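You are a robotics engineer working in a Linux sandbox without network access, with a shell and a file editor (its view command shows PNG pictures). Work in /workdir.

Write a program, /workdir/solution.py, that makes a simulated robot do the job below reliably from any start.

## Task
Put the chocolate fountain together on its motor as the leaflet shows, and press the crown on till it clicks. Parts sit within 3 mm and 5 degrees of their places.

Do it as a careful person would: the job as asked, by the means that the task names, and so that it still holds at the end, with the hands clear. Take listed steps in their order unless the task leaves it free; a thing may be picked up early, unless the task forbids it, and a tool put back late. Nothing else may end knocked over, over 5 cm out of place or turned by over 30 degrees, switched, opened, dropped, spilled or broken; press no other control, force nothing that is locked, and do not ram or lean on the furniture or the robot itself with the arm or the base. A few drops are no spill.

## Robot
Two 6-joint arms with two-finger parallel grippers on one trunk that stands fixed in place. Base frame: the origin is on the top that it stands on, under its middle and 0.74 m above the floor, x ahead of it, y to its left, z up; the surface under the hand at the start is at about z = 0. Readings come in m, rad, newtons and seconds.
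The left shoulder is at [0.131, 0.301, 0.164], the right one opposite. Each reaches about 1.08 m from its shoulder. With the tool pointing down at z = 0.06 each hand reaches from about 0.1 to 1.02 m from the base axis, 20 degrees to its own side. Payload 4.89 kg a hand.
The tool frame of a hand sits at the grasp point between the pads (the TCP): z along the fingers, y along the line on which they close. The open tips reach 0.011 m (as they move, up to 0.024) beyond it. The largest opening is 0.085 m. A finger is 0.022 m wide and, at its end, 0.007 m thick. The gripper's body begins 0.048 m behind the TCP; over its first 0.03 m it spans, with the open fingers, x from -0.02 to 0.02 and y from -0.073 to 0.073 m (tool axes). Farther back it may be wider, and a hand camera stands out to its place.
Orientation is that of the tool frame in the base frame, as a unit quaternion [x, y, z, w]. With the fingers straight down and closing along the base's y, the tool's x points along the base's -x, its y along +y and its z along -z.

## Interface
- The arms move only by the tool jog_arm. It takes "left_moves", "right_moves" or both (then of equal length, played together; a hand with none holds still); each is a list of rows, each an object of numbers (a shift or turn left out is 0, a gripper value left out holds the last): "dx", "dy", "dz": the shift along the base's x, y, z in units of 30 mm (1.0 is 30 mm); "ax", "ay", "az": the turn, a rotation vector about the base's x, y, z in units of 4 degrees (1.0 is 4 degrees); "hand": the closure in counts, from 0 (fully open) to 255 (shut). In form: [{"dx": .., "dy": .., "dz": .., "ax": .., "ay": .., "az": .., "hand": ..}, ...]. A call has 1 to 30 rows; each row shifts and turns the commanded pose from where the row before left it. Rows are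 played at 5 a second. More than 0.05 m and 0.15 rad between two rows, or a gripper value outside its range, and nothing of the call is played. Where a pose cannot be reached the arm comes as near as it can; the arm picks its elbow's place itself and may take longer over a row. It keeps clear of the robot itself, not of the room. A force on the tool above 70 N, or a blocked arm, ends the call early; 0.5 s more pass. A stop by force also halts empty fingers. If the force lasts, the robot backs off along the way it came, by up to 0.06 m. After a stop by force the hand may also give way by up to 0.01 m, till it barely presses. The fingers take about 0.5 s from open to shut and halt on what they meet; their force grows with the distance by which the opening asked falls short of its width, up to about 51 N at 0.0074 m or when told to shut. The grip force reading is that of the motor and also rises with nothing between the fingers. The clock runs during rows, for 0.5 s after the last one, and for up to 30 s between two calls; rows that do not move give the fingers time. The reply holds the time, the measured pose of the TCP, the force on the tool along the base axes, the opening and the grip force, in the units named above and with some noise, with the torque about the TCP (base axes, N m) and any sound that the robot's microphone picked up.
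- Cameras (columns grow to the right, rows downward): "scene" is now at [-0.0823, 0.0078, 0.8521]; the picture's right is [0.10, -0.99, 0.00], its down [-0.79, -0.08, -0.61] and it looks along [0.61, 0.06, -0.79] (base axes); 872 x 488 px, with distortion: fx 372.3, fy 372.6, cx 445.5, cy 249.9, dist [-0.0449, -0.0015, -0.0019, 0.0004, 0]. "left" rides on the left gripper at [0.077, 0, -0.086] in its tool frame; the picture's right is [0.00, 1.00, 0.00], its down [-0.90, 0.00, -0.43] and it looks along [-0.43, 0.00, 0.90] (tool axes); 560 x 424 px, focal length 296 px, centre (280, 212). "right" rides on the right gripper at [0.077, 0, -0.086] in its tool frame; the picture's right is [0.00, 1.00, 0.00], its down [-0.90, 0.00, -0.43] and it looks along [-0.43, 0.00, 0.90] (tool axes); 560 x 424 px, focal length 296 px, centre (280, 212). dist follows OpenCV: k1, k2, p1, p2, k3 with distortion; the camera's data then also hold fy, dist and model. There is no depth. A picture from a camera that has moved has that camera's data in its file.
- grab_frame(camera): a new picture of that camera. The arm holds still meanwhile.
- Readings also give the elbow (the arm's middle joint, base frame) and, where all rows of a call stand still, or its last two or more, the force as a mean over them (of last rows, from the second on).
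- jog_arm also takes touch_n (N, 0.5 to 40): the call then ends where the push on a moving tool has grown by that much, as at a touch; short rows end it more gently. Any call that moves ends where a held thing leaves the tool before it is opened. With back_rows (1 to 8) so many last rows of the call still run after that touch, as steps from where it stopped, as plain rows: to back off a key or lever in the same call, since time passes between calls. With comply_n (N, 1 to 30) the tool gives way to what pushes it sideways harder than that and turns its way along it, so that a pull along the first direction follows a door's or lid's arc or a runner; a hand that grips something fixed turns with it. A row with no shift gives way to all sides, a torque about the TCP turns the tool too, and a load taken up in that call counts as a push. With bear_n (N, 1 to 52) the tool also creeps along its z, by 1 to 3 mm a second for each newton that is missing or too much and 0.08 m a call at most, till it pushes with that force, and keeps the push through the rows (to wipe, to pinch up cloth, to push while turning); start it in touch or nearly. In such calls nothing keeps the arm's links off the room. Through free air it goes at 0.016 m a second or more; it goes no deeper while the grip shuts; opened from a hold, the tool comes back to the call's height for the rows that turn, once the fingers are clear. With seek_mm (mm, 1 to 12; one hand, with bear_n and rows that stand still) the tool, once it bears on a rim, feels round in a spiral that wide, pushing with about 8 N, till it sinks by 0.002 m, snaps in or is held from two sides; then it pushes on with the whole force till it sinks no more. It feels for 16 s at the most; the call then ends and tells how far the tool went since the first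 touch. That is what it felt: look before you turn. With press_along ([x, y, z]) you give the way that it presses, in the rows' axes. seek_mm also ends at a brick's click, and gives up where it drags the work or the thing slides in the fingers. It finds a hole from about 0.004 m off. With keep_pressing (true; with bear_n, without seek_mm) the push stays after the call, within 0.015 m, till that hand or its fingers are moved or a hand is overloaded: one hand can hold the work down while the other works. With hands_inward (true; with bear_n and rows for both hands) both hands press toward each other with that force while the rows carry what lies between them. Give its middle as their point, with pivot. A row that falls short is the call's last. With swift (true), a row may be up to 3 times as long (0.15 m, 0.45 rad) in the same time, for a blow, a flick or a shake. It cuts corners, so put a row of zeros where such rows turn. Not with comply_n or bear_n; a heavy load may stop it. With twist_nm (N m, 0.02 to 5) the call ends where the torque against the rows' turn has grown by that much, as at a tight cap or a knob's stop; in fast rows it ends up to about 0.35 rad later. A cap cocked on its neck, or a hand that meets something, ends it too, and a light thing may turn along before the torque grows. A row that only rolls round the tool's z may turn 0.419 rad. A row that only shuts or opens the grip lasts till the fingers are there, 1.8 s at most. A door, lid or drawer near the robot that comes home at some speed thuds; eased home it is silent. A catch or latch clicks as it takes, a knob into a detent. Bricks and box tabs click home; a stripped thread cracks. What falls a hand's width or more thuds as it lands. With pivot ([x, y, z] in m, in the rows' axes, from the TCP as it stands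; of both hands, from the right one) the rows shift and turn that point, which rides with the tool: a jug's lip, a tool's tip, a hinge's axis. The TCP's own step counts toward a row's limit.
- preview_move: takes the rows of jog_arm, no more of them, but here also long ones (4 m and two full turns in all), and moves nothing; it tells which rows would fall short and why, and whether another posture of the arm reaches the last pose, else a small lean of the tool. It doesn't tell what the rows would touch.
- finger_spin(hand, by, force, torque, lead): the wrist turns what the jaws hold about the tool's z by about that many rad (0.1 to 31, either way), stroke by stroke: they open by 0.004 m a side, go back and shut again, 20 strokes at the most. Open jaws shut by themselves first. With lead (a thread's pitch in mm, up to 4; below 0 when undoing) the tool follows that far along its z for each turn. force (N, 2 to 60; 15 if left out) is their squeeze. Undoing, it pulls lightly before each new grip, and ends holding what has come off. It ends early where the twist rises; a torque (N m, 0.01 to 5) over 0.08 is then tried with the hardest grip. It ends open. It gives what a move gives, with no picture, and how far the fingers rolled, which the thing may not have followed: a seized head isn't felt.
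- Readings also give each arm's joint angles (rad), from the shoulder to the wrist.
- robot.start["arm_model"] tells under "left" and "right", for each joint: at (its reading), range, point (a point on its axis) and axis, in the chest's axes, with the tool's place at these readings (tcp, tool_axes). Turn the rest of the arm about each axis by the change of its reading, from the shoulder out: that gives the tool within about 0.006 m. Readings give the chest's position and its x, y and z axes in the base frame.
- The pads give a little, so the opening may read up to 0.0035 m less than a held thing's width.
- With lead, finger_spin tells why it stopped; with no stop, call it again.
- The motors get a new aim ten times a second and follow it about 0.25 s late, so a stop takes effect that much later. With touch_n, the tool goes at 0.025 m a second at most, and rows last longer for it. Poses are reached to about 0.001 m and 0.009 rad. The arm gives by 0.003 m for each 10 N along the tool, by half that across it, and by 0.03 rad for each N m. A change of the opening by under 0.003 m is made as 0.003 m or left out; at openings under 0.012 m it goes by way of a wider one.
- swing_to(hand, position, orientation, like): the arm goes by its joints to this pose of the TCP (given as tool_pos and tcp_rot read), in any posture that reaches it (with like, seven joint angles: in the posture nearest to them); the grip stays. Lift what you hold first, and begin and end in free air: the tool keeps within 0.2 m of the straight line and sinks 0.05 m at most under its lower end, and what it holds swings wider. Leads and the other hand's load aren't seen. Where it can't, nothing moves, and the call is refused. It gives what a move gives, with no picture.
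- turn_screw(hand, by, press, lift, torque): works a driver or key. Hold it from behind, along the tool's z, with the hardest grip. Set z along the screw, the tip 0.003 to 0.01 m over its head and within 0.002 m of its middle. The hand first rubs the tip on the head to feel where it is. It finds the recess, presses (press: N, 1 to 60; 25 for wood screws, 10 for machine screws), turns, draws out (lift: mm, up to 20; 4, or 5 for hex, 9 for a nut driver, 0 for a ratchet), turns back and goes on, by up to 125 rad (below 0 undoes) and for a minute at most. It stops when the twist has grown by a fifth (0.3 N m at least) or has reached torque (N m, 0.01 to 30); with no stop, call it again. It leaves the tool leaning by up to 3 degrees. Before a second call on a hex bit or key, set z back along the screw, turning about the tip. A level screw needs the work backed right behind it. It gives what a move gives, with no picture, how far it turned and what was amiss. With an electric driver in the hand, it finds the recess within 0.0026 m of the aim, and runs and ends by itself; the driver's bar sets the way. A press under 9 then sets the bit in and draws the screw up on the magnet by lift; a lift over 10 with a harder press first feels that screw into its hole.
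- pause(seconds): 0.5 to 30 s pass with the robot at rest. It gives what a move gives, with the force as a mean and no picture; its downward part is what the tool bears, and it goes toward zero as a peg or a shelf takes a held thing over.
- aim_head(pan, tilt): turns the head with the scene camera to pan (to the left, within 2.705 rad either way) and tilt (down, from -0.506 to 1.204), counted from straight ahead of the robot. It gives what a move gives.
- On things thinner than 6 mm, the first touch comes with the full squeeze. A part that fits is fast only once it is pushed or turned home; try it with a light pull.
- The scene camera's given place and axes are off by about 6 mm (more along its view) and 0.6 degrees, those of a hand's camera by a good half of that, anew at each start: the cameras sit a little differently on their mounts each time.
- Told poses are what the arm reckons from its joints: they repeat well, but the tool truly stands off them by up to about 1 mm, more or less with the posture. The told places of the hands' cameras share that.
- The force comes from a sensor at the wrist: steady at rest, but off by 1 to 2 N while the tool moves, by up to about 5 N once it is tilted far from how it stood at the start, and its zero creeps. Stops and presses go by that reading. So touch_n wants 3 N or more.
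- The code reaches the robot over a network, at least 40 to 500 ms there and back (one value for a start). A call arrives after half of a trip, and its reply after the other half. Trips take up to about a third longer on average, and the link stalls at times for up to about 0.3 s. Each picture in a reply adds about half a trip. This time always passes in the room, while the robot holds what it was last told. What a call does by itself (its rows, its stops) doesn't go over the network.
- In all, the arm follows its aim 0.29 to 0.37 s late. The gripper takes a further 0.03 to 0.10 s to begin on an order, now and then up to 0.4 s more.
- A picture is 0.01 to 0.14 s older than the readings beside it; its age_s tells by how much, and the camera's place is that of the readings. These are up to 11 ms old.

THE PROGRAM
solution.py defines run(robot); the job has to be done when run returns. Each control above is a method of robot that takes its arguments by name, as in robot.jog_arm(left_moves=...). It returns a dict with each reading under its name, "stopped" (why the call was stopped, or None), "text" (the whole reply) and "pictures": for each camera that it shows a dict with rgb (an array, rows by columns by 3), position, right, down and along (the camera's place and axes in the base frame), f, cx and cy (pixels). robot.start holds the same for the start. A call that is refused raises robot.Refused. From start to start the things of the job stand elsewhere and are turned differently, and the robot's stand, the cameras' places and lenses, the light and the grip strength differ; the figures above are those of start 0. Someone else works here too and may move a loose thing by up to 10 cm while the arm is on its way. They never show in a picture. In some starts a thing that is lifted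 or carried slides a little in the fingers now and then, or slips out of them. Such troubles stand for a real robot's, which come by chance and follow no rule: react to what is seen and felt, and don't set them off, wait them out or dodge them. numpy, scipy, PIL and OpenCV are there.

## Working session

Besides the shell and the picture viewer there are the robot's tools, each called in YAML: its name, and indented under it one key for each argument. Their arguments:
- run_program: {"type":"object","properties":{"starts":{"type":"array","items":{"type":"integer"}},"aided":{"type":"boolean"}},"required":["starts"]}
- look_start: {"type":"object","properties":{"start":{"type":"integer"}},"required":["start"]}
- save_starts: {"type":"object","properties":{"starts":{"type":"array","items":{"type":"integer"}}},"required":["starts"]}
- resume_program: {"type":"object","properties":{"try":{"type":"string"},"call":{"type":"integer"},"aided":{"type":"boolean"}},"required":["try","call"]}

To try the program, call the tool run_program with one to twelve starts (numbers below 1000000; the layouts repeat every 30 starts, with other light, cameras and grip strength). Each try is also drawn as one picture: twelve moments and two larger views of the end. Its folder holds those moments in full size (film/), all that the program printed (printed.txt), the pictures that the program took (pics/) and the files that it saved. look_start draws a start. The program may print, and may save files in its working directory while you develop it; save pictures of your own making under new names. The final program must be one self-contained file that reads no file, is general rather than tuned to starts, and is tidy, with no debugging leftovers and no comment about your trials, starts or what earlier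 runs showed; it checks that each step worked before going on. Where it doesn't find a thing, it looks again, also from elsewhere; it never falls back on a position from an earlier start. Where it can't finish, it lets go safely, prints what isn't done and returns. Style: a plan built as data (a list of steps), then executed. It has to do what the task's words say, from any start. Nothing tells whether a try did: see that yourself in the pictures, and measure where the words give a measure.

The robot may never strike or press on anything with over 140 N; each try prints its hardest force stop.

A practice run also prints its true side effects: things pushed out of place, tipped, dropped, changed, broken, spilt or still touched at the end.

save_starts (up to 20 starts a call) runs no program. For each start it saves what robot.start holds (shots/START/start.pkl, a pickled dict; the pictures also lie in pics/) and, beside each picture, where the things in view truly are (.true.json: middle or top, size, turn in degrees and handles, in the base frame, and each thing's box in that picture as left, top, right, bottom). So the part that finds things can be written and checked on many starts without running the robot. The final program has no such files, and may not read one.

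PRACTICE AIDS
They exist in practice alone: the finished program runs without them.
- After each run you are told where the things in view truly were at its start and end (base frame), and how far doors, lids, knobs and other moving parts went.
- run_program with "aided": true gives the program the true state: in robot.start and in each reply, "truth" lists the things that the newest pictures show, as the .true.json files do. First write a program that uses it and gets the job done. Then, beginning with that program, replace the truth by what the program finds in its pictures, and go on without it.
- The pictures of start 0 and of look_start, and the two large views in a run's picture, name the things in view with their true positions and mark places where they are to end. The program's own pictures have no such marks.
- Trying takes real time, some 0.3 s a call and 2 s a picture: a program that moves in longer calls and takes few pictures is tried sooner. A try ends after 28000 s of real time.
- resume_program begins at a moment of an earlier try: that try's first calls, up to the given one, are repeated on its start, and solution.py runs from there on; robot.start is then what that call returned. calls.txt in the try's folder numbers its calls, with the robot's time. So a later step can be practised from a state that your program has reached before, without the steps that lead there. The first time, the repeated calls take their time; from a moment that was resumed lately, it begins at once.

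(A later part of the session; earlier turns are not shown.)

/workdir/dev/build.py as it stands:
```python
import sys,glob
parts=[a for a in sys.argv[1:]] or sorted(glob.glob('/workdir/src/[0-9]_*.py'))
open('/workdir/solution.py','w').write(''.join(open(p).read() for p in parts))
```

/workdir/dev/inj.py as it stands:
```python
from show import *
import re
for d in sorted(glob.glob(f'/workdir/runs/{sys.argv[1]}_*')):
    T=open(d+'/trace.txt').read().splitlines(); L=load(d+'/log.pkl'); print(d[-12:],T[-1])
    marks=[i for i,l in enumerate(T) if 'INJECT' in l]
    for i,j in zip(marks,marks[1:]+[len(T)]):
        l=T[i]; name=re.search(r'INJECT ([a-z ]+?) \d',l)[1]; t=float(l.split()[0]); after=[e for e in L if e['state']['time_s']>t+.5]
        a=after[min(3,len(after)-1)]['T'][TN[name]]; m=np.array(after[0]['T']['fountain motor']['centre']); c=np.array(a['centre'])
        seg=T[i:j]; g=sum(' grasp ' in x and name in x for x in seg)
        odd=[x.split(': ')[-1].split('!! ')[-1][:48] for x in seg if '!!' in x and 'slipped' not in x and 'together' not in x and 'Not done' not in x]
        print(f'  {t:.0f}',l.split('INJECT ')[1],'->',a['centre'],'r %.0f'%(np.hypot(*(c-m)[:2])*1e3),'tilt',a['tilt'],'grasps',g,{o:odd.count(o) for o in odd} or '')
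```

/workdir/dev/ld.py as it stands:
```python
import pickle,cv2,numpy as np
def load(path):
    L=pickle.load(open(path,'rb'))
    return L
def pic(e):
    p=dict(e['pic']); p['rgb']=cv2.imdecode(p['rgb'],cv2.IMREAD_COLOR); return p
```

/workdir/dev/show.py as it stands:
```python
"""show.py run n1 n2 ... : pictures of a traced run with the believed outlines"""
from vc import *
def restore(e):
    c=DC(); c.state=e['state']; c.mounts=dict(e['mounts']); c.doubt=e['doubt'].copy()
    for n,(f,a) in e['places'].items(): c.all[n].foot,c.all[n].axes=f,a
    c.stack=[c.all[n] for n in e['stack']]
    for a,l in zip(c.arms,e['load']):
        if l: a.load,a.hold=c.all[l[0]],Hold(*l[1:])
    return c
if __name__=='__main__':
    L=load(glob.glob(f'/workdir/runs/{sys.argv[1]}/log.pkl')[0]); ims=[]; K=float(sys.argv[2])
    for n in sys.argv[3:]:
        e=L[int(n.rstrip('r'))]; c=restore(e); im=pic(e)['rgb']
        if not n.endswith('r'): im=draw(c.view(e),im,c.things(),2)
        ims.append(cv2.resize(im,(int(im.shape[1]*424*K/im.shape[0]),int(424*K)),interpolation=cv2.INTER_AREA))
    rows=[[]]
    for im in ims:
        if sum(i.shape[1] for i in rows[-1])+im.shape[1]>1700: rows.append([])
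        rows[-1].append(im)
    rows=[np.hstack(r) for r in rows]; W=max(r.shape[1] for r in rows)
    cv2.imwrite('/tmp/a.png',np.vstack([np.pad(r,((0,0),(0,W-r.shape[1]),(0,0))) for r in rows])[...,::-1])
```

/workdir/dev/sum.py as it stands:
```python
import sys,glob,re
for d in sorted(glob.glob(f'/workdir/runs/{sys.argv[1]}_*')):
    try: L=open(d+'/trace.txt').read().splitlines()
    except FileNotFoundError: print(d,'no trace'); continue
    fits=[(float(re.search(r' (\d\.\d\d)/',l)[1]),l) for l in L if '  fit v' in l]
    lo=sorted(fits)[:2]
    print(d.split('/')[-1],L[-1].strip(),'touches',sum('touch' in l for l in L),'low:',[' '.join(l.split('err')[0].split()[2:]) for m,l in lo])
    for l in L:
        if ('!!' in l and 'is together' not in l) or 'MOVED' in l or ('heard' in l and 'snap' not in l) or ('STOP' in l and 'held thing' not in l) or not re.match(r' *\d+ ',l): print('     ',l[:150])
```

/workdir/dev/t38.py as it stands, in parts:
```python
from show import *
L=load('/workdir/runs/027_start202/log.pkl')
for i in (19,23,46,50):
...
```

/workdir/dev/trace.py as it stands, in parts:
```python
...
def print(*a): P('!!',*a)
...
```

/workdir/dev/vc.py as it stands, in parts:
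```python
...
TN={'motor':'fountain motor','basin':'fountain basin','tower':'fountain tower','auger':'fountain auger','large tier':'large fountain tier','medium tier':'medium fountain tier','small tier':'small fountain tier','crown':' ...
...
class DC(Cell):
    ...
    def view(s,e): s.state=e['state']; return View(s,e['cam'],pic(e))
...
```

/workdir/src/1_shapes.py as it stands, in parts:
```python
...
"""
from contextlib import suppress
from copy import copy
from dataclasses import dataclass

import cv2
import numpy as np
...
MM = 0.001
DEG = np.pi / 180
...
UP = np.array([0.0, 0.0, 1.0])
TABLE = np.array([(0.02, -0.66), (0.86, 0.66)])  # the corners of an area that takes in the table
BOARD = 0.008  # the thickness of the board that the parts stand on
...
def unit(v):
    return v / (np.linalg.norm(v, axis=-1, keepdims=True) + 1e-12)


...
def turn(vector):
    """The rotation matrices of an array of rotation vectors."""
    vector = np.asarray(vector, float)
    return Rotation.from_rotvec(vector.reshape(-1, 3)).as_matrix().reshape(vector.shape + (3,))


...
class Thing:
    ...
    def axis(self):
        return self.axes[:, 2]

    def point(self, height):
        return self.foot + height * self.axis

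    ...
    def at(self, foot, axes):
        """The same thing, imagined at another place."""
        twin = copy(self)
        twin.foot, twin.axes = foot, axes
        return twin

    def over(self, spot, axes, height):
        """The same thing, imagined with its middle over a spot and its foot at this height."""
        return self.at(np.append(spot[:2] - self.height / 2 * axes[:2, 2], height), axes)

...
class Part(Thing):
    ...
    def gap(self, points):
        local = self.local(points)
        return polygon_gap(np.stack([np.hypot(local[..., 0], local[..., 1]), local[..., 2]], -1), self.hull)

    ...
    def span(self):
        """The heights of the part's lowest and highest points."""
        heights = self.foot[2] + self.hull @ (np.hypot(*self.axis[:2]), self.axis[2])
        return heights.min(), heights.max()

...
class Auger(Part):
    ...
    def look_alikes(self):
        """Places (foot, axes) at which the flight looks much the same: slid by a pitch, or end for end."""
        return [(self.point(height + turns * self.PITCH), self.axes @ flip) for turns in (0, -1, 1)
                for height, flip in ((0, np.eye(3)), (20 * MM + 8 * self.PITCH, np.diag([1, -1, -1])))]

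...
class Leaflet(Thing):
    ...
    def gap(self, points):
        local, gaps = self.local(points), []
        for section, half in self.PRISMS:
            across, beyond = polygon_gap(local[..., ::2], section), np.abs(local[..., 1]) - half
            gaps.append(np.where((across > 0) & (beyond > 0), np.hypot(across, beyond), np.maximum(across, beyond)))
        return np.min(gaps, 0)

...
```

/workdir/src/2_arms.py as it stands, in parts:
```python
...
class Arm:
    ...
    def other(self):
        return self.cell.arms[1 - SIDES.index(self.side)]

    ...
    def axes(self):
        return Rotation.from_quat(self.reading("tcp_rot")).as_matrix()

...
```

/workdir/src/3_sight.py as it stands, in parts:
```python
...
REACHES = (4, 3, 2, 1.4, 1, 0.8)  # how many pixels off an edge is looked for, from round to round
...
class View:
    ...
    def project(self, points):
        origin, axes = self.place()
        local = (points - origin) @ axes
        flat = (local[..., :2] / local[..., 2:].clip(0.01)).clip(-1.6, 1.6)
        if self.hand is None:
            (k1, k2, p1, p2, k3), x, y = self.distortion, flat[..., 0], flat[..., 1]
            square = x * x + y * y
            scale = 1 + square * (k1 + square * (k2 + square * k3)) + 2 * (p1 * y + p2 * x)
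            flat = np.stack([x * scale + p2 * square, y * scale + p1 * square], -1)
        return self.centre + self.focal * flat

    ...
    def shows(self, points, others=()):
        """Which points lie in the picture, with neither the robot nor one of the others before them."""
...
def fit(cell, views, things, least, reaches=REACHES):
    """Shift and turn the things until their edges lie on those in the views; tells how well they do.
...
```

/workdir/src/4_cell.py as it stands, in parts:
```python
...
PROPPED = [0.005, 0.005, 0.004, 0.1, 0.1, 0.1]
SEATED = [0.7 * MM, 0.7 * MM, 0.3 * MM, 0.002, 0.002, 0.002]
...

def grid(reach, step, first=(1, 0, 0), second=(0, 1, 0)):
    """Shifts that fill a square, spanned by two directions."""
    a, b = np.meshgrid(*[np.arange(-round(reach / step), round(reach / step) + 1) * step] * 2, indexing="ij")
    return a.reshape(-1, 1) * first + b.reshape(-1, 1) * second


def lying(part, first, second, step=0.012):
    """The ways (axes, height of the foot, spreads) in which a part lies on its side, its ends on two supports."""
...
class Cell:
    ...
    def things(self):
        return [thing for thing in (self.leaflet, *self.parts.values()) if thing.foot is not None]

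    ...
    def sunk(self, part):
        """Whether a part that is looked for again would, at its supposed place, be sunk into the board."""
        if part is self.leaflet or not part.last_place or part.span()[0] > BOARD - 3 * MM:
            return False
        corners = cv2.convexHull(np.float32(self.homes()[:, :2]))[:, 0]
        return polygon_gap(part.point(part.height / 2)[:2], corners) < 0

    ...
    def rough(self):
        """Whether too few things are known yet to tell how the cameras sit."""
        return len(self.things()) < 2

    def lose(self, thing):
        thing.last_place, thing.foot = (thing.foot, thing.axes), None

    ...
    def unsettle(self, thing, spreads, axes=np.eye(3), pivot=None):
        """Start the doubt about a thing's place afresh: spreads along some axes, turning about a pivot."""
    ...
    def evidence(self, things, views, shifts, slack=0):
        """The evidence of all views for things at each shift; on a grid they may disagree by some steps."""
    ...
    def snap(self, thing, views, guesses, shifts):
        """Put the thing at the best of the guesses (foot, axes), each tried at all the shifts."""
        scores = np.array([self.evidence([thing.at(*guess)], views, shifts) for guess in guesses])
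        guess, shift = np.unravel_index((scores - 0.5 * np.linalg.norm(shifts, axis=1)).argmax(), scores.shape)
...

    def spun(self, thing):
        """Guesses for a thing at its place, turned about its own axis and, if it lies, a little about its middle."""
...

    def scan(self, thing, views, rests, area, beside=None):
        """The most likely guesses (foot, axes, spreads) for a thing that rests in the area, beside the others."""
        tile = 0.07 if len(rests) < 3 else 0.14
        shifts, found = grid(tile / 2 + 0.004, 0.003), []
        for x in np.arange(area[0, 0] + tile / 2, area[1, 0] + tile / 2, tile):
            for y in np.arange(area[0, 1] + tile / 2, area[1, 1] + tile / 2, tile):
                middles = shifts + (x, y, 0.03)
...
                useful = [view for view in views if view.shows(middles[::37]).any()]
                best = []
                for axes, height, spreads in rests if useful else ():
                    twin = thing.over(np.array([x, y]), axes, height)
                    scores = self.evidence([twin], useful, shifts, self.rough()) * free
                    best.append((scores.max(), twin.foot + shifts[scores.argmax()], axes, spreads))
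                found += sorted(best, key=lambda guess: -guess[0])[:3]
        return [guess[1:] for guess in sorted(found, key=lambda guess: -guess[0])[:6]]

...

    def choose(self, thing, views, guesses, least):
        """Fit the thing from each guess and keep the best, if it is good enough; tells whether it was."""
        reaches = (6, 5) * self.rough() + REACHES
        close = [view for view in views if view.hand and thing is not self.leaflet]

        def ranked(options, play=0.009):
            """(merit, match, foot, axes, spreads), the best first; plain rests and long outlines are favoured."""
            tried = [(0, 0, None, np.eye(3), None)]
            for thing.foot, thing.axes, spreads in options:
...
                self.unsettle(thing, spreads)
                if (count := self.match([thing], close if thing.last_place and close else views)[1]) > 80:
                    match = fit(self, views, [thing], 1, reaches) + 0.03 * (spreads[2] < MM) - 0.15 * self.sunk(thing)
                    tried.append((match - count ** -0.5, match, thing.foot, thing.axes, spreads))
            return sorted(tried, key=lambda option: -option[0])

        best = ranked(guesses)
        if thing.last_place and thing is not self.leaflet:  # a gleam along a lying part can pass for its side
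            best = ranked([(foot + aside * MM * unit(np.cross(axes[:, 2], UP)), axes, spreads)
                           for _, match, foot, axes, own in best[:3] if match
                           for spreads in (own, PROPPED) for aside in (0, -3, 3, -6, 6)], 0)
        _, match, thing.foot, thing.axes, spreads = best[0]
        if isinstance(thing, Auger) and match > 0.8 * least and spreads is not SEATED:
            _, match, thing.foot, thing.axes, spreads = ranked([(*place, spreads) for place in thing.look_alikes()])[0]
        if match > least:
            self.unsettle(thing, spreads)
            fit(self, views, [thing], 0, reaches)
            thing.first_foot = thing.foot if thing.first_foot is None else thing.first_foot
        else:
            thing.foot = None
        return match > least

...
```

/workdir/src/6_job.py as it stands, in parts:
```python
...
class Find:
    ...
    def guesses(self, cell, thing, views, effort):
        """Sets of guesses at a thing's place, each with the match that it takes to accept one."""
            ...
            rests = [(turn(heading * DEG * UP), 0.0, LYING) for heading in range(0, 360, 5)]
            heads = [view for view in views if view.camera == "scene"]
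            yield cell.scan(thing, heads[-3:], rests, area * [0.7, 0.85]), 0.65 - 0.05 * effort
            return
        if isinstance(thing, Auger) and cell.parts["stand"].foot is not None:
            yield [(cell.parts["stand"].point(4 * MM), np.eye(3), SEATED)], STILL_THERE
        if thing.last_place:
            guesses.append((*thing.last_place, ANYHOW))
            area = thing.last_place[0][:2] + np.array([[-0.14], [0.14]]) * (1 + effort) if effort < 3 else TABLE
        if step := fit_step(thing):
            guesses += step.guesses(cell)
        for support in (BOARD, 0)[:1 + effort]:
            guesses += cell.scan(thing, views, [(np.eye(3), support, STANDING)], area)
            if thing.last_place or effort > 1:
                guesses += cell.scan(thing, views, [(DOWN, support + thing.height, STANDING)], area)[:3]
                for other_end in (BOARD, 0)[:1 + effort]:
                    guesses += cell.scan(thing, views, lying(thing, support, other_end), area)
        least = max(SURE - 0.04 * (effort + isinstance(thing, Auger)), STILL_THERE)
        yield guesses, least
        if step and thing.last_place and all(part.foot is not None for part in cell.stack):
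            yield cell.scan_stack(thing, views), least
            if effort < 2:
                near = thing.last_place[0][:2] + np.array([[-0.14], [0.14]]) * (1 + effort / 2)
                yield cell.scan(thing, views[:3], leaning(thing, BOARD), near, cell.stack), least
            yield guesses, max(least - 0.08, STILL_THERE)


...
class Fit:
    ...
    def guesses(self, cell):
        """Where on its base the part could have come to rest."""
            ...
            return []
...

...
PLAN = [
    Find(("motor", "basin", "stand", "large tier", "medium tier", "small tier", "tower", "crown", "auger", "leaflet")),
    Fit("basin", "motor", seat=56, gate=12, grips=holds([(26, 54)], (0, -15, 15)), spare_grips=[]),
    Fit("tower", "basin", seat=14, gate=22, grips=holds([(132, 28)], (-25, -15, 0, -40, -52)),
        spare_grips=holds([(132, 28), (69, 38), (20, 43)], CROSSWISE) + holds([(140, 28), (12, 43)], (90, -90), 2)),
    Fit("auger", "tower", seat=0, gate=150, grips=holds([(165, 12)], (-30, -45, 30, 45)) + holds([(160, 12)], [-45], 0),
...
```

```bash
cd /workdir/dev; cat > t39.py <<'E'
from show import *
import vc
L=load('/workdir/runs/027_start204/log.pkl')
for i in (47,51):
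    c=restore(L[54]); t=c.all['tower']; T=L[53]['T'][TN['tower']]; V=[c.view(e) for e in L[i:i+4]]; h=np.arctan2(t.axis[1],t.axis[0])
    t.axes=turn(UP*h)@turn([0,100*DEG,0]); t.foot=np.array(T['centre'])-.075*t.axis; c.unsettle(t,PROPPED); m=fit(c,V,[t],1); print(i,'%.2f'%m)
    m=fit(c,V,[t],0);print((t.point(.075)-T['centre'])*1e3,np.degrees(np.arccos(t.axis[2])).round(1),t.span())
L=load('/workdir/runs/027_start202/log.pkl'); i=19
c=restore(L[i+3]); t=c.all['tower']; T=L[53]['T'][TN['tower']]; V=[c.view(e) for e in L[i:i+4]]; t.foot=None; t.last_place=(np.array([.47,-.06,.01]),np.eye(3))
for n,(f,a) in L[7]['places'].items(): c.all[n].first_foot=f
_f=fit
def ff(cell,views,things,least,reaches=REACHES):
    e=(t.point(.075)-T['centre'])*1e3; m=_f(cell,views,things,least,reaches); print('%.2f'%m,np.round(e),t.axis.round(2),c.sunk(t)); return m
vc.fit=ff
g,least=next(PLAN[0].guesses(c,t,V,0)); c.choose(t,V,g,least)
E
python t39.py | cut -c1-80 | head -48; cat /tmp/o1
```

```text
47 0.54
[ 0.14  0.38 -1.93] 98.6 (np.float64(-0.000705595093870165), np.float64(0.056478
51 0.59
[-0.15 -0.06 -2.01] 100.3 (np.float64(-0.0029347743774742197), np.float64(0.0585
0.15 [-24. 128.  57.] [0. 0. 1.] False
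0.15 [-38. 204.  80.] [0. 0. 1.] False
0.14 [-46. 204.  80.] [0. 0. 1.] False
0.19 [-47. 208.  86.] [0. 0. 1.] False
0.19 [-47. 204.  93.] [0. 0. 1.] False
0.16 [-47. 205.  99.] [0. 0. 1.] False
0.16 [-43. 201. 106.] [0. 0. 1.] False
0.12 [-5. 53. 55.] [0. 0. 1.] False
0.14 [ 60. 196.  55.] [0. 0. 1.] False
0.14 [ 62. 198.  55.] [0. 0. 1.] False
0.11 [-11.  96.  55.] [0. 0. 1.] False
0.13 [  4. 154.  55.] [0. 0. 1.] False
0.09 [-33.  63.  55.] [0. 0. 1.] False
0.11 [-11.  47.  55.] [ 0.  0. -1.] False
0.14 [-29. 128.  55.] [ 0.  0. -1.] False
0.17 [-103.  254.   55.] [ 0.  0. -1.] False
0.29 [-7.  2.  2.] [0.26 0.97 0.  ] False
0.28 [ 5.  2. -0.] [-0.03  1.   -0.08] False
0.29 [ 6. -2. -0.] [ 0.02  1.   -0.08] False
0.25 [ 15. 149.   2.] [-0.1 -1.   0. ] False
0.28 [  9. 149.   2.] [-0.07 -1.    0.  ] False
0.25 [ 22. 148.   2.] [-0.18 -0.98  0.  ] False
0.29 [-7.  2.  2.] [0.26 0.97 0.  ] False
0.25 [-10.   2.   2.] [0.31 0.95 0.  ] False
0.28 [-5.  1.  2.] [0.24 0.97 0.  ] False
0.25 [-13.   3.   2.] [0.31 0.95 0.  ] False
0.28 [-2. -0.  2.] [0.21 0.98 0.  ] False
0.27 [-7.  2.  2.] [0.26 0.97 0.  ] False
0.25 [-10.   2.   2.] [0.31 0.95 0.  ] False
0.27 [-5.  1.  2.] [0.24 0.97 0.  ] False
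0.25 [-13.   3.   2.] [0.31 0.95 0.  ] False
0.27 [-2. -0.  2.] [0.21 0.98 0.  ] False
0.29 [ 6. -2. -0.] [ 0.02  1.   -0.08] False
0.27 [ 3. -1. -0.] [-0.    1.   -0.08] False
0.29 [ 9. -2. -0.] [ 0.02  1.   -0.08] False
0.25 [ 0. -1. -0.] [ 0.08  0.99 -0.08] False
0.25 [12. -2. -0.] [ 0.08  0.99 -0.08] False
0.29 [ 6. -2. -0.] [ 0.02  1.   -0.08] False
0.26 [ 3. -1. -0.] [-0.    1.   -0.08] False
0.31 [ 9. -2. -0.] [ 0.02  1.   -0.08] False
0.26 [ 0. -1. -0.] [ 0.08  0.99 -0.08] False
0.28 [12. -2. -0.] [ 0.08  0.99 -0.08] False
0.28 [ 5.  2. -0.] [-0.03  1.   -0.08] False
0.24 [ 2.  1. -0.] [-0.    1.   -0.08] False
```

```bash
cd /workdir; python - <<'E'
p='src/4_cell.py'; s=open(p).read()
s=s.replace("        tile = 0.07 if len(rests) < 3 else 0.14\n","        tile = min(0.07 if len(rests) < 3 else 0.14, np.ptp(area[:, 0]))\n")
a=s.index("    def choose(self"); b=s.index("        if match > least:\n            self.unsettle(thing, spreads)")
s=s[:a]+'''    def rank(self, thing, views, guesses, play=0.009):
        """Fit the thing from each guess, the best first; plain rests and long outlines are favoured."""
        close = [view for view in views if view.hand and thing is not self.leaflet]
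        fitted = [Fitted(0, 0, None, np.eye(3), None)]
        for thing.foot, thing.axes, spreads in guesses:
            self.snap(thing, views, self.spun(thing), grid(play * (spreads[0] > MM), 1.5 * MM))
            self.unsettle(thing, spreads)
            if (count := self.match([thing], close if thing.last_place and close else views)[1]) > 80:
                match = fit(self, views, [thing], 1, self.reaches())
                match += 0.03 * (spreads[2] < MM) - 0.15 * self.sunk(thing)
                fitted.append(Fitted(match - count ** -0.5, match, thing.foot, thing.axes, spreads))
        thing.foot = None
        return sorted(fitted, key=lambda option: -option.merit)

    def reconsider(self, part, views, fitted):
        """Where a part fell is easier to tell than how it lies: try more rests and shifts at the best two spots."""
        fitted = [option for option in fitted if option.match]
        spots = [option.foot[:2] + part.height / 2 * option.axes[:2, 2] for option in fitted]
        for spot in spots[:1] + [spot for spot in spots if np.linalg.norm(spot - spots[0]) > 0.03][:1]:
            for supports in product((BOARD, 0), repeat=2):
                fitted += self.rank(part, views, self.scan(part, views, lying(part, *supports), square(spot, 0.018)))
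        return self.rank(part, views, [
            (option.foot + aside * MM * unit(np.cross(option.axes[:, 2], UP)), option.axes, spreads)
            for option in sorted(fitted, key=lambda option: -option.merit)[:3] if option.match
            for spreads in (option.spreads, PROPPED) for aside in (0, -3, 3, -6, 6)], play=0)

    def choose(self, thing, views, guesses, least):
        """Put the thing where it fits best, if that is good enough; tells whether it was."""
        fitted, reaches = self.rank(thing, views, guesses), self.reaches()
        if thing.last_place and thing is not self.leaflet and fitted[0].match < 0.62:
            fitted = self.reconsider(thing, views, fitted)
        best = fitted[0]
        if isinstance(thing, Auger) and best.match > 0.8 * least and best.spreads is not SEATED:
            places = thing.at(best.foot, best.axes).look_alikes()
            best = self.rank(thing, views, [(*place, best.spreads) for place in places])[0]
        _, match, thing.foot, thing.axes, spreads = best
'''+s[b:]
s=s.replace('''    def lose(self, thing):''','''    def reaches(self):
        return (6, 5) * self.rough() + REACHES

    def lose(self, thing):''')
s=s.replace('''

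def grid(reach''','''Fitted = namedtuple("Fitted", "merit match foot axes spreads")


def square(middle, reach):
    """The corners of a square area."""
    return middle[:2] + np.array([[-reach], [reach]])


def grid(reach''',1)
open(p,'w').write(s)
p='src/1_shapes.py'; s=open(p).read()
s=s.replace("from contextlib import suppress\n","from collections import namedtuple\nfrom contextlib import suppress\n").replace("from dataclasses import dataclass\n","from dataclasses import dataclass\nfrom itertools import product\n")
open(p,'w').write(s)
p='src/3_sight.py'; s=open(p).read()
s=s.replace("square = x * x + y * y","radial = x * x + y * y").replace("1 + square * (k1 + square * (k2 + square * k3))","1 + radial * (k1 + radial * (k2 + radial * k3))").replace("p2 * square, y * scale + p1 * square","p2 * radial, y * scale + p1 * radial")
open(p,'w').write(s)
p='src/6_job.py'; s=open(p).read()
s=s.replace("area = thing.last_place[0][:2] + np.array([[-0.14], [0.14]]) * (1 + effort) if effort < 3 else TABLE","area = square(thing.last_place[0], 0.14 * (1 + effort)) if effort < 3 else TABLE")
s=s.replace("near = thing.last_place[0][:2] + np.array([[-0.14], [0.14]]) * (1 + effort / 2)","near = square(thing.last_place[0], 0.14 + 0.07 * effort)")
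s=s.replace('''                for other_end in (BOARD, 0)[:1 + effort]:
                    guesses += cell.scan(thing, views, lying(thing, support, other_end), area)
''','''                guesses += cell.scan(thing, views, lying(thing, support, support), area)
''')
open(p,'w').write(s)
E
sed -n 1,24p src/4_cell.py; grep -n "reaches\|rough()" src/*.py
```

```text
# ---------------------------------------------------------------------------------------------
# What is known of the table, and how it is kept up to date

STANDING = [0.01, 0.01, 0.2 * MM, 0.001, 0.001, 0.001]  # spreads of a place: x, y, z and the turns about them
LYING = [0.01, 0.01, 0.5 * MM, 0.005, 0.005, 0.1]
ANYHOW = [0.004, 0.004, 0.003, 0.05, 0.05, 0.05]
PROPPED = [0.005, 0.005, 0.004, 0.1, 0.1, 0.1]
SEATED = [0.7 * MM, 0.7 * MM, 0.3 * MM, 0.002, 0.002, 0.002]
NUDGED = [0.2 * MM, 0.2 * MM, 0.05 * MM, 0.0003, 0.0003, 0.0003]
HAND_MOUNT = [0.003, 0.003, 0.005] + [0.005] * 3
HEAD_MOUNT = [0.006, 0.006, 0.012] + [0.01] * 3
HELD = [1 * MM, 0.2 * MM, 0.5 * MM, 0.005, 0.02, 0.005]  # across the pads, between them, along the part
SLID = [4 * MM, 0.3 * MM, 4 * MM, 0.005, 0.08, 0.005]
Fitted = namedtuple("Fitted", "merit match foot axes spreads")


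def square(middle, reach):
    """The corners of a square area."""
    return middle[:2] + np.array([[-reach], [reach]])


def grid(reach, step, first=(1, 0, 0), second=(0, 1, 0)):
    """Shifts that fill a square, spanned by two directions."""
    a, b = np.meshgrid(*[np.arange(-round(reach / step), round(reach / step) + 1) * step] * 2, indexing="ij")
src/3_sight.py:136:def fit(cell, views, things, least, reaches=REACHES):
src/3_sight.py:156:    for reach in reaches:
src/4_cell.py:120:    def reaches(self):
src/4_cell.py:121:        return (6, 5) * self.rough() + REACHES
src/4_cell.py:204:                    scores = self.evidence([twin], useful, shifts, self.rough()) * free
src/4_cell.py:233:                match = fit(self, views, [thing], 1, self.reaches())
src/4_cell.py:253:        fitted, reaches = self.rank(thing, views, guesses), self.reaches()
src/4_cell.py:263:            fit(self, views, [thing], 0, reaches)
src/6_job.py:100:                if not thing.last_place and not cell.rough():
```

```bash
cd /workdir; python - <<'E'
p='src/4_cell.py'; s=open(p).read()
s=s.replace("        fitted = [Fitted(0, 0, None, np.eye(3), None)]\n","        fitted, reaches = [Fitted(0, 0, None, np.eye(3), None)], self.reaches()\n")
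s=s.replace('''                match = fit(self, views, [thing], 1, self.reaches())
                match += 0.03 * (spreads[2] < MM) - 0.15 * self.sunk(thing)
''','''                match = fit(self, views, [thing], 1, reaches) + 0.03 * (spreads[2] < MM) - 0.15 * self.sunk(thing)
''')
s=s.replace("        fitted, reaches = self.rank(thing, views, guesses), self.reaches()\n","        reaches, fitted = self.reaches(), self.rank(thing, views, guesses)\n")
a=s.index("        for x in np.arange(area[0, 0] + tile"); b=s.index("        return [guess[1:] for guess in sorted(found, key=lambda guess: -guess[0])[:6]]")
s=s[:a]+'''        for spot in product(*(np.arange(low, high - MM, tile) + tile / 2 for low, high in area.T)):
            middles = shifts + (*spot, 0.03)
            free = np.all([other.gap(middles) > 0.004 for other in beside or self.things()], 0)
            useful = [view for view in views if view.shows(middles[::37]).any()]
            best = []
            for axes, height, spreads in rests if useful else ():
                twin = thing.over(np.array(spot), axes, height)
                scores = self.evidence([twin], useful, shifts, self.rough()) * free
                best.append((scores.max(), twin.foot + shifts[scores.argmax()], axes, spreads))
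            found += sorted(best, key=lambda guess: -guess[0])[:3]
'''+s[b:]
s=s.replace('SLID = [4 * MM, 0.3 * MM, 4 * MM, 0.005, 0.08, 0.005]\nFitted','SLID = [4 * MM, 0.3 * MM, 4 * MM, 0.005, 0.08, 0.005]\n\nFitted')
open(p,'w').write(s)
E
cat /tmp/o1; cd dev; export V=1; (python t36.py 204,47,0,tower,0.4,0.05,0.03 "200,138,1,small tier" "205,85,0,large tier" > /tmp/o2 2>&1 &); python t36.py 202,46,0,tower 202,19,0,tower 202,27,1,tower; sleep 30; cat /tmp/o2 /tmp/o1
```

```text
027_start202 46 0 tower last [ 0.51 -0.1   0.03] true [0.501, -0.181, 0.028] 95
   set 0 22 near [0, 16, 17, 18, 19, 20, 21] ('0.49/477', array([-0.16,  0.02, -4.15]), '92.5') cpu 35
   vouch 0.45 [-0.18  0.25 -3.15] 92.90480725271162
027_start202 19 0 tower last [ 0.47 -0.06  0.01] true [0.501, -0.181, 0.028] 95
   set 0 22 near [16, 17, 18] ('0.43/403', array([-0.01,  0.75, -0.02]), '94.3') cpu 34
   vouch 0.46 [-0.07  0.46 -0.15] 94.37356728453443
027_start202 27 1 tower last [ 0.47 -0.06  0.01] true [0.501, -0.181, 0.028] 95
   set 0 37 near [17, 20, 31, 32, 34] ('0.48/269', array([-1.56, -1.22, -4.29]), '92.0') cpu 94
   vouch 0.44 [-0.53 -0.07 -2.76] 92.39865073948283
027_start204 47 0 tower last [0.4  0.05 0.03] true [0.359, 0.06, 0.026] 100
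   set 0 22 near [16, 17, 18, 19, 20, 21] ('0.55/509', array([ 0.1 ,  0.7 , -2.59]), '98.4') cpu 36
   vouch 0.54 [ 0.26  0.57 -2.67] 98.5206677736366
027_start200 138 1 small tier last [0.46 0.08 0.29] true [0.348, 0.256, 0.032] 110
   set 0 37 near [10, 14, 17, 29, 32, 33] ('0.57/472', array([ 1.36,  1.63, -1.  ]), '109.7') cpu 31
   vouch 0.55 [ 1.31  1.83 -1.29] 109.73385937206676
027_start205 85 0 large tier last [0.44 0.2  0.18] true [0.464, 0.211, 0.041] 15
   set 0 22 near [] False cpu 16
   set 1 12 near [] False cpu 73
   set 2 6 near [0, 1, 2, 3, 4] ('0.79/1199', array([-0.33,  1.07, -0.08]), '15.0') cpu 107
   vouch 0.78 [-0.39  1.04 -0.02] 15.024736050494184
```

```bash
pgrep -af ksim; cat /tmp/o1; cd /workdir; awk 'length>120{print FILENAME": "FNR}' src/*.py; python dev/build.py src/[0-9]_*.py dev/trace.py dev/inject.py; python -m pyflakes solution.py 2>/dev/null | head
```

```text
(no output)
```

run_program:
  starts: [206,208,209,210,211,212]
  aided: true

```text
start 206: the program ran to its end; ended at 1213 s after 566 calls; force stops 0; side effects: choc medium was dropped, not set down; choc large was dropped, not set down; picture: runs/028_start206/film.png
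truly, at the start (base frame, m): fountain motor middle [0.404, 0.03, 0.042], turned -64.0 degrees; fountain basin middle [0.538, -0.109, 0.028], turned -46.0 degrees; fountain tower middle [0.541, 0.077, 0.083], turned 135.0 degrees; fountain auger middle [0.694, -0.171, 0.097], turned 135.0 degrees; large fountain tier middle [0.148, 0.278, 0.026], turned -74.0 degrees; medium fountain tier middle [0.326, 0.226, 0.026], turned -123.0 degrees; small fountain tier middle [0.159, 0.028, 0.026], turned 69.0 degrees; fountain crown middle [0.231, 0.119, 0.022], turned 39.0 degrees; auger stand middle [0.694, -0.171, 0.026], turned 135.0 degrees; grey prep board middle [0.38, 0.024, 0.004], turned 135.0 degrees; fountain leaflet middle [0.272, -0.338, 0.133], turned 137.0 degrees
truly, at the end (base frame, m): fountain motor middle [0.404, 0.03, 0.042], turned -64.0 degrees; fountain basin middle [0.404, 0.031, 0.084], turned -50.0 degrees; fountain tower middle [0.404, 0.03, 0.153], turned 136.0 degrees; fountain auger middle [0.405, 0.029, 0.163], turned 125.0 degrees; large fountain tier middle [0.403, 0.03, 0.133], turned -106.0 degrees; medium fountain tier middle [0.403, 0.03, 0.163], turned -140.0 degrees; small fountain tier middle [0.404, 0.03, 0.191], turned 82.0 degrees; fountain crown middle [0.404, 0.03, 0.23], turned 43.0 degrees; fountain leaflet middle [0.272, -0.338, 0.133], turned 137.0 degrees; grey prep board middle [0.38, 0.024, 0.004], turned 135.0 degrees

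start 208: the program ran to its end; ended at 996 s after 495 calls; force stops 0; side effects: none; picture: runs/028_start208/film.png
truly, at the start (base frame, m): fountain motor middle [0.599, 0.1, 0.042], turned 128.0 degrees; fountain basin middle [0.486, -0.125, 0.028], turned -92.0 degrees; fountain tower middle [0.52, -0.266, 0.083], turned 132.0 degrees; fountain auger middle [0.611, -0.271, 0.097], turned 89.0 degrees; large fountain tier middle [0.533, 0.461, 0.026], turned 174.0 degrees; medium fountain tier middle [0.636, 0.287, 0.026], turned 8.0 degrees; small fountain tier middle [0.425, 0.162, 0.026], turned 91.0 degrees; fountain crown middle [0.661, 0.484, 0.022], turned -20.0 degrees; fountain leaflet middle [0.192, -0.124, 0.133], turned 84.0 degrees; grey prep board middle [0.532, 0.09, 0.004], turned 89.0 degrees; auger stand middle [0.611, -0.271, 0.026], turned 89.0 degrees
truly, at the end (base frame, m): fountain motor middle [0.599, 0.1, 0.042], turned 128.0 degrees; fountain basin middle [0.599, 0.1, 0.084], turned -70.0 degrees; fountain tower middle [0.599, 0.1, 0.153], turned 160.0 degrees; fountain auger middle [0.6, 0.101, 0.163], turned 139.0 degrees; large fountain tier middle [0.599, 0.1, 0.133], turned 134.0 degrees; medium fountain tier middle [0.599, 0.1, 0.163], turned -10.0 degrees; small fountain tier middle [0.599, 0.1, 0.191], turned 87.0 degrees; fountain crown middle [0.599, 0.1, 0.23], turned -51.0 degrees

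start 209: the program ran to its end; ended at 1410 s after 596 calls; force stops 0; side effects: choc large was dropped, not set down; choc tower was dropped, not set down; picture: runs/028_start209/film.png
truly, at the start (base frame, m): fountain motor middle [0.631, 0.089, 0.042], turned 25.0 degrees; fountain basin middle [0.483, -0.167, 0.028], turned 91.0 degrees; fountain tower middle [0.639, -0.155, 0.083], turned -130.0 degrees; fountain auger middle [0.625, -0.274, 0.097], turned 91.0 degrees; large fountain tier middle [0.631, 0.469, 0.026], turned 150.0 degrees; medium fountain tier middle [0.606, 0.275, 0.026], turned 91.0 degrees; small fountain tier middle [0.356, 0.216, 0.025], turned -104.0 degrees; fountain crown middle [0.494, 0.245, 0.022], turned -35.0 degrees; fountain leaflet middle [0.205, -0.102, 0.133], turned 98.0 degrees; grey prep board middle [0.534, 0.084, 0.004], turned 91.0 degrees; auger stand middle [0.625, -0.274, 0.026], turned 91.0 degrees
truly, at the end (base frame, m): fountain motor middle [0.631, 0.089, 0.042], turned 25.0 degrees; fountain basin middle [0.631, 0.088, 0.084], turned 115.0 degrees; fountain tower middle [0.632, 0.088, 0.153], turned -22.0 degrees; fountain auger middle [0.633, 0.089, 0.163], turned 114.0 degrees; large fountain tier middle [0.633, 0.088, 0.133], turned 161.0 degrees; medium fountain tier middle [0.633, 0.088, 0.163], turned 70.0 degrees; small fountain tier middle [0.633, 0.088, 0.191], turned 121.0 degrees; fountain crown middle [0.632, 0.088, 0.23], turned -49.0 degrees; auger stand middle [0.625, -0.274, 0.026], turned 91.0 degrees

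start 210: the program ran to its end; ended at 1255 s after 562 calls; force stops 0; side effects: choc large was dropped, not set down; choc medium was dropped, not set down; choc tower was dropped, not set down; picture: runs/028_start210/film.png
truly, at the start (base frame, m): fountain motor middle [0.5, 0.07, 0.042], turned 90.0 degrees; fountain basin middle [0.486, -0.18, 0.028], turned 90.0 degrees; fountain tower middle [0.659, 0.033, 0.083], turned 93.0 degrees; fountain auger middle [0.626, -0.29, 0.097], turned 90.0 degrees; large fountain tier middle [0.511, 0.43, 0.026], turned 73.0 degrees; medium fountain tier middle [0.649, 0.21, 0.026], turned 168.0 degrees; small fountain tier middle [0.402, 0.212, 0.026], turned 66.0 degrees; fountain crown middle [0.687, 0.423, 0.022], turned -119.0 degrees; grey prep board middle [0.54, 0.07, 0.004], turned 90.0 degrees; auger stand middle [0.626, -0.29, 0.026], turned 90.0 degrees; fountain leaflet middle [0.229, -0.094, 0.133], turned 90.0 degrees
truly, at the end (base frame, m): fountain motor middle [0.5, 0.07, 0.042], turned 90.0 degrees; fountain basin middle [0.5, 0.07, 0.084], turned 123.0 degrees; fountain tower middle [0.5, 0.07, 0.153], turned 88.0 degrees; fountain auger middle [0.501, 0.071, 0.163], turned 132.0 degrees; large fountain tier middle [0.5, 0.071, 0.133], turned 46.0 degrees; medium fountain tier middle [0.501, 0.07, 0.163], turned 125.0 degrees; small fountain tier middle [0.501, 0.07, 0.191], turned 77.0 degrees; fountain crown middle [0.5, 0.07, 0.23], turned -171.0 degrees; fountain leaflet middle [0.229, -0.094, 0.133], turned 90.0 degrees; auger stand middle [0.626, -0.29, 0.026], turned 90.0 degrees

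start 211: the program ran to its end; ended at 1413 s after 624 calls; force stops 0; side effects: choc tower was dropped, not set down; choc large was dropped, not set down; picture: runs/028_start211/film.png
truly, at the start (base frame, m): fountain motor middle [0.493, -0.041, 0.042], turned 91.0 degrees; fountain basin middle [0.481, -0.291, 0.028], turned 91.0 degrees; fountain tower middle [0.651, -0.214, 0.083], turned 117.0 degrees; fountain auger middle [0.622, -0.4, 0.097], turned 91.0 degrees; large fountain tier middle [0.49, 0.361, 0.026], turned -82.0 degrees; medium fountain tier middle [0.662, -0.002, 0.026], turned -57.0 degrees; small fountain tier middle [0.42, 0.097, 0.026], turned -137.0 degrees; fountain crown middle [0.695, 0.199, 0.022], turned -83.0 degrees; auger stand middle [0.622, -0.4, 0.026], turned 91.0 degrees; grey prep board middle [0.533, -0.041, 0.004], turned 91.0 degrees; fountain leaflet middle [0.213, -0.161, 0.133], turned 92.0 degrees
truly, at the end (base frame, m): fountain motor middle [0.493, -0.041, 0.042], turned 91.0 degrees; fountain basin middle [0.494, -0.041, 0.084], turned 125.0 degrees; fountain tower middle [0.494, -0.041, 0.153], turned 77.0 degrees; fountain auger middle [0.495, -0.041, 0.163], turned 61.0 degrees; large fountain tier middle [0.494, -0.041, 0.133], turned -117.0 degrees; medium fountain tier middle [0.495, -0.041, 0.163], turned -70.0 degrees; small fountain tier middle [0.495, -0.041, 0.191], turned 22.0 degrees; fountain crown middle [0.494, -0.041, 0.23], turned -94.0 degrees; fountain leaflet middle [0.213, -0.161, 0.133], turned 92.0 degrees

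start 212: the program ran to its end; ended at 1216 s after 529 calls; force stops 0; side effects: none; picture: runs/028_start212/film.png
truly, at the start (base frame, m): fountain motor middle [0.543, 0.039, 0.042], turned 14.0 degrees; fountain basin middle [0.472, -0.215, 0.028], turned 89.0 degrees; fountain tower middle [0.674, -0.077, 0.083], turned -79.0 degrees; fountain auger middle [0.61, -0.328, 0.097], turned 89.0 degrees; large fountain tier middle [0.478, 0.401, 0.026], turned -136.0 degrees; medium fountain tier middle [0.656, 0.253, 0.026], turned 162.0 degrees; small fountain tier middle [0.376, 0.241, 0.026], turned -81.0 degrees; fountain crown middle [0.701, 0.389, 0.022], turned 134.0 degrees; grey prep board middle [0.532, 0.034, 0.004], turned 89.0 degrees; auger stand middle [0.61, -0.328, 0.026], turned 89.0 degrees; fountain leaflet middle [0.219, -0.095, 0.133], turned 89.0 degrees
truly, at the end (base frame, m): fountain motor middle [0.544, 0.039, 0.042], turned 14.0 degrees; fountain basin middle [0.544, 0.039, 0.084], turned 108.0 degrees; fountain tower middle [0.544, 0.039, 0.153], turned -61.0 degrees; fountain auger middle [0.545, 0.04, 0.163], turned 134.0 degrees; large fountain tier middle [0.544, 0.038, 0.133], turned -178.0 degrees; medium fountain tier middle [0.545, 0.039, 0.163], turned -150.0 degrees; small fountain tier middle [0.544, 0.039, 0.191], turned -120.0 degrees; fountain crown middle [0.544, 0.039, 0.23], turned 96.0 degrees; fountain leaflet middle [0.219, -0.095, 0.133], turned 89.0 degrees
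```

```bash
cd /workdir/dev; python inj.py 028 | cut -c1-190; cat /tmp/o1; python sum.py 028 | grep -v "slipped out" | cut -c1-170 | head -60
```

```text
028_start206  1212 END cpu 443 165 pictures
  81 basin 2 [531.5 -94.6  99.2] from stack 178 -> [0.533, -0.098, 0.028] r 182 tilt 0 grasps 1 
  268 tower 4 [528.5  72.4  26.9] from stack 130 -> [0.532, 0.073, 0.083] r 135 tilt 0 grasps 1 
  409 auger 5 [ 595.1 -101.5   94.2] from stack 232 -> [0.614, -0.114, 0.093] r 255 tilt 0 grasps 1 
  576 large tier 12 [367.5 148.  250. ] from stack 123 -> [0.362, 0.179, 0.044] r 155 tilt 18 grasps 1 
  747 medium tier 5 [336.4 161.9 144.8] from stack 149 -> [0.34, 0.164, 0.026] r 148 tilt 0 grasps 1 
  884 small tier 3 [239.   87.3  94.1] from stack 177 -> [0.226, 0.075, 0.041] r 184 tilt 23 grasps 1 
  1062 crown 4 [300.1  91.  120.8] from stack 122 -> [0.316, 0.088, 0.022] r 105 tilt 0 grasps 1 
028_start208   996 END cpu 237 157 pictures
  76 basin 4 [461.9 -12.   75.6] from stack 178 -> [0.468, -0.041, 0.028] r 192 tilt 0 grasps 1 
  196 tower 16 [519.5  -6.5 141.1] from stack 135 -> [0.52, -0.004, 0.083] r 131 tilt 0 grasps 1 
  324 auger 19 [506.2  61.6 195. ] from stack 103 -> [0.512, 0.056, 0.093] r 97 tilt 0 grasps 1 
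  478 large tier 5 [529.4 346.2  45.9] from stack 255 -> [0.537, 0.372, 0.026] r 279 tilt 0 grasps 1 
  608 medium tier 1 [584.6 275.4  31.3] from stack 175 -> [0.619, 0.285, 0.026] r 186 tilt 0 grasps 1 
  738 small tier 5 [460.4 151.7 193.9] from stack 152 -> [0.456, 0.152, 0.026] r 152 tilt 0 grasps 1 
  866 crown 12 [455.2 251.2  70.3] from stack 211 -> [0.46, 0.277, 0.022] r 225 tilt 0 grasps 1 
028_start209  1409 END cpu 673 196 pictures
  80 basin 8 [492.1  -9.2  56.3] from stack 170 -> [0.492, -0.011, 0.028] r 171 tilt 0 grasps 1 
  208 tower 14 [554.3  16.2 137.7] from stack 107 -> [0.444, -0.052, 0.03] r 234 tilt 90 grasps 2 
  465 auger 6 [ 471.9 -154.3   74.1] from stack 292 -> [0.497, -0.171, 0.093] r 292 tilt 0 grasps 1 
  627 large tier 22 [512.3  93.5 344.7] from stack 123 -> [0.52, 0.111, 0.07] r 113 tilt 62 grasps 2 
  890 medium tier 0 [600.6 266.4  55.8] from stack 181 -> [0.607, 0.275, 0.026] r 188 tilt 0 grasps 1 {'the small tier is not where it was': 1}
  1089 small tier 13 [544.  142.  296.9] from stack 106 -> [0.465, 0.266, 0.041] r 243 tilt 24 grasps 1 
  1279 crown 4 [507.  168.4 130.9] from stack 151 -> [0.519, 0.173, 0.022] r 140 tilt 0 grasps 1 
028_start210  1255 END cpu 465 184 pictures
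  75 basin 11 [472.4  24.1 112.7] from stack 53 -> [0.416, -0.018, 0.04] r 122 tilt 17 grasps 1 
  211 tower 16 [489.8 -36.6 134.4] from stack 106 -> [0.486, -0.06, 0.083] r 131 tilt 0 grasps 1 
  341 auger 4 [ 538.6 -194.4   80.1] from stack 267 -> [0.563, -0.217, 0.093] r 294 tilt 0 grasps 1 
  501 large tier 18 [401.3 156.4 215.9] from stack 134 -> [0.398, 0.183, 0.041] r 152 tilt 15 grasps 1 
  690 medium tier 11 [568.7 222.8 179.8] from stack 167 -> [0.568, 0.232, 0.026] r 176 tilt 0 grasps 1 
  814 small tier 11 [457.8 117.3 281.1] from stack 66 -> [0.36, 0.173, 0.024] r 174 tilt 159 grasps 2 {'the crown is not where it was': 1}
  1125 crown 11 [452.2 265.   33. ] from stack 202 -> [0.453, 0.289, 0.022] r 224 tilt 0 grasps 1 
028_start211  1413 END cpu 1010 201 pictures
  75 basin 1 [ 486.  -247.2   36.7] from stack 206 -> [0.482, -0.273, 0.028] r 232 tilt 0 grasps 1 
  187 tower 15 [ 483.1 -120.8  134.6] from stack 80 -> [0.488, -0.277, 0.03] r 236 tilt 90 grasps 2 
  485 auger 23 [451.5 -86.3 249.4] from stack 62 -> [0.425, -0.241, 0.017] r 211 tilt 90 grasps 2 
  805 large tier 9 [449.7 165.3 153.2] from stack 212 -> [0.451, 0.192, 0.026] r 237 tilt 0 grasps 1 
  927 medium tier 4 [644.1  85.1  41.4] from stack 195 -> [0.663, 0.081, 0.026] r 209 tilt 0 grasps 1 
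  1055 small tier 9 [390.1 104.2 271.1] from stack 180 -> [0.418, 0.09, 0.046] r 151 tilt 0 grasps 2 
  1279 crown 17 [468.9  98.4 154.8] from stack 143 -> [0.445, 0.1, 0.029] r 149 tilt 79 grasps 1 
028_start212  1216 END cpu 472 177 pictures
  79 basin 9 [496.5 -15.6 107.8] from stack 73 -> [0.486, -0.055, 0.043] r 110 tilt 24 grasps 1 
  221 tower 10 [486.3 -78.   55.6] from stack 131 -> [0.485, -0.078, 0.083] r 132 tilt 0 grasps 1 
  350 auger 14 [488.7 -67.  122.3] from stack 121 -> [0.49, -0.073, 0.093] r 125 tilt 0 grasps 1 
  503 large tier 5 [493.3 244.7  67.8] from stack 211 -> [0.49, 0.275, 0.026] r 241 tilt 0 grasps 1 
  636 medium tier 23 [521.5  91.5 273.6] from stack 57 -> [0.268, 0.333, 0.018] r 403 tilt 180 grasps 2 
  964 small tier 6 [416.5 167.2  24. ] from stack 182 -> [0.412, 0.18, 0.026] r 193 tilt 0 grasps 1 
  1088 crown 24 [429.2  98.9 267.5] from stack 131 -> [0.431, 0.097, 0.022] r 127 tilt 0 grasps 1 
failed 0 of 30 {'basin': '0.079 0.000', 'tower': '0.070 0.002', 'auger': '0.117 0.001', 'large tier': '0.159 0.009', 'medium tier': '0.150 0.004', 'small tier': '0.170 0.012', 'crown': '0.122 0.002'}
028_start206 1212 END cpu 443 165 pictures touches 15 low: ['v0 large tier 0.43/88', 'v0 auger 0.48/584']
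       1067   heard thud
028_start208 996 END cpu 237 157 pictures touches 8 low: ['v0 auger 0.44/212', 'v57 auger 0.50/464']
        204   heard thud
        332   heard thud
        744   heard thud
028_start209 1409 END cpu 673 196 pictures touches 9 low: ['v138 small tier 0.29/403', 'v137 small tier 0.33/312']
        215   heard thud
        637   heard thud
       1016 !! Trouble in the step 'put the small tier on the tower': the small tier is not where it was
       1096   heard thud, thud
       1096   MOVED fountain crown [0.494, 0.245, 0.022] [0.493, 0.251, 0.022] 0
028_start210 1255 END cpu 465 184 pictures touches 9 low: ['v151 crown 0.15/254', 'v21 basin 0.37/1031']
        218   heard thud
        696   heard thud
        821   heard thud
       1058   MOVED fountain crown [0.687, 0.423, 0.022] [0.604, 0.42, 0.022] 0
       1058 !! Trouble in the step 'put the crown on the tower': the crown is not where it was
028_start211 1413 END cpu 1010 201 pictures touches 11 low: ['v95 auger 0.43/361', 'v73 auger 0.44/479']
        194   heard thud
        494   heard thud, thud
        810   heard thud
        810   MOVED small fountain tier [0.42, 0.097, 0.026] [0.418, 0.091, 0.026] 0
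       1061   heard thud
       1286   heard thud
028_start212 1216 END cpu 472 177 pictures touches 9 low: ['v99 medium tier 0.33/288', 'v0 auger 0.47/343']
        358   heard thud
       1097   heard thud
```

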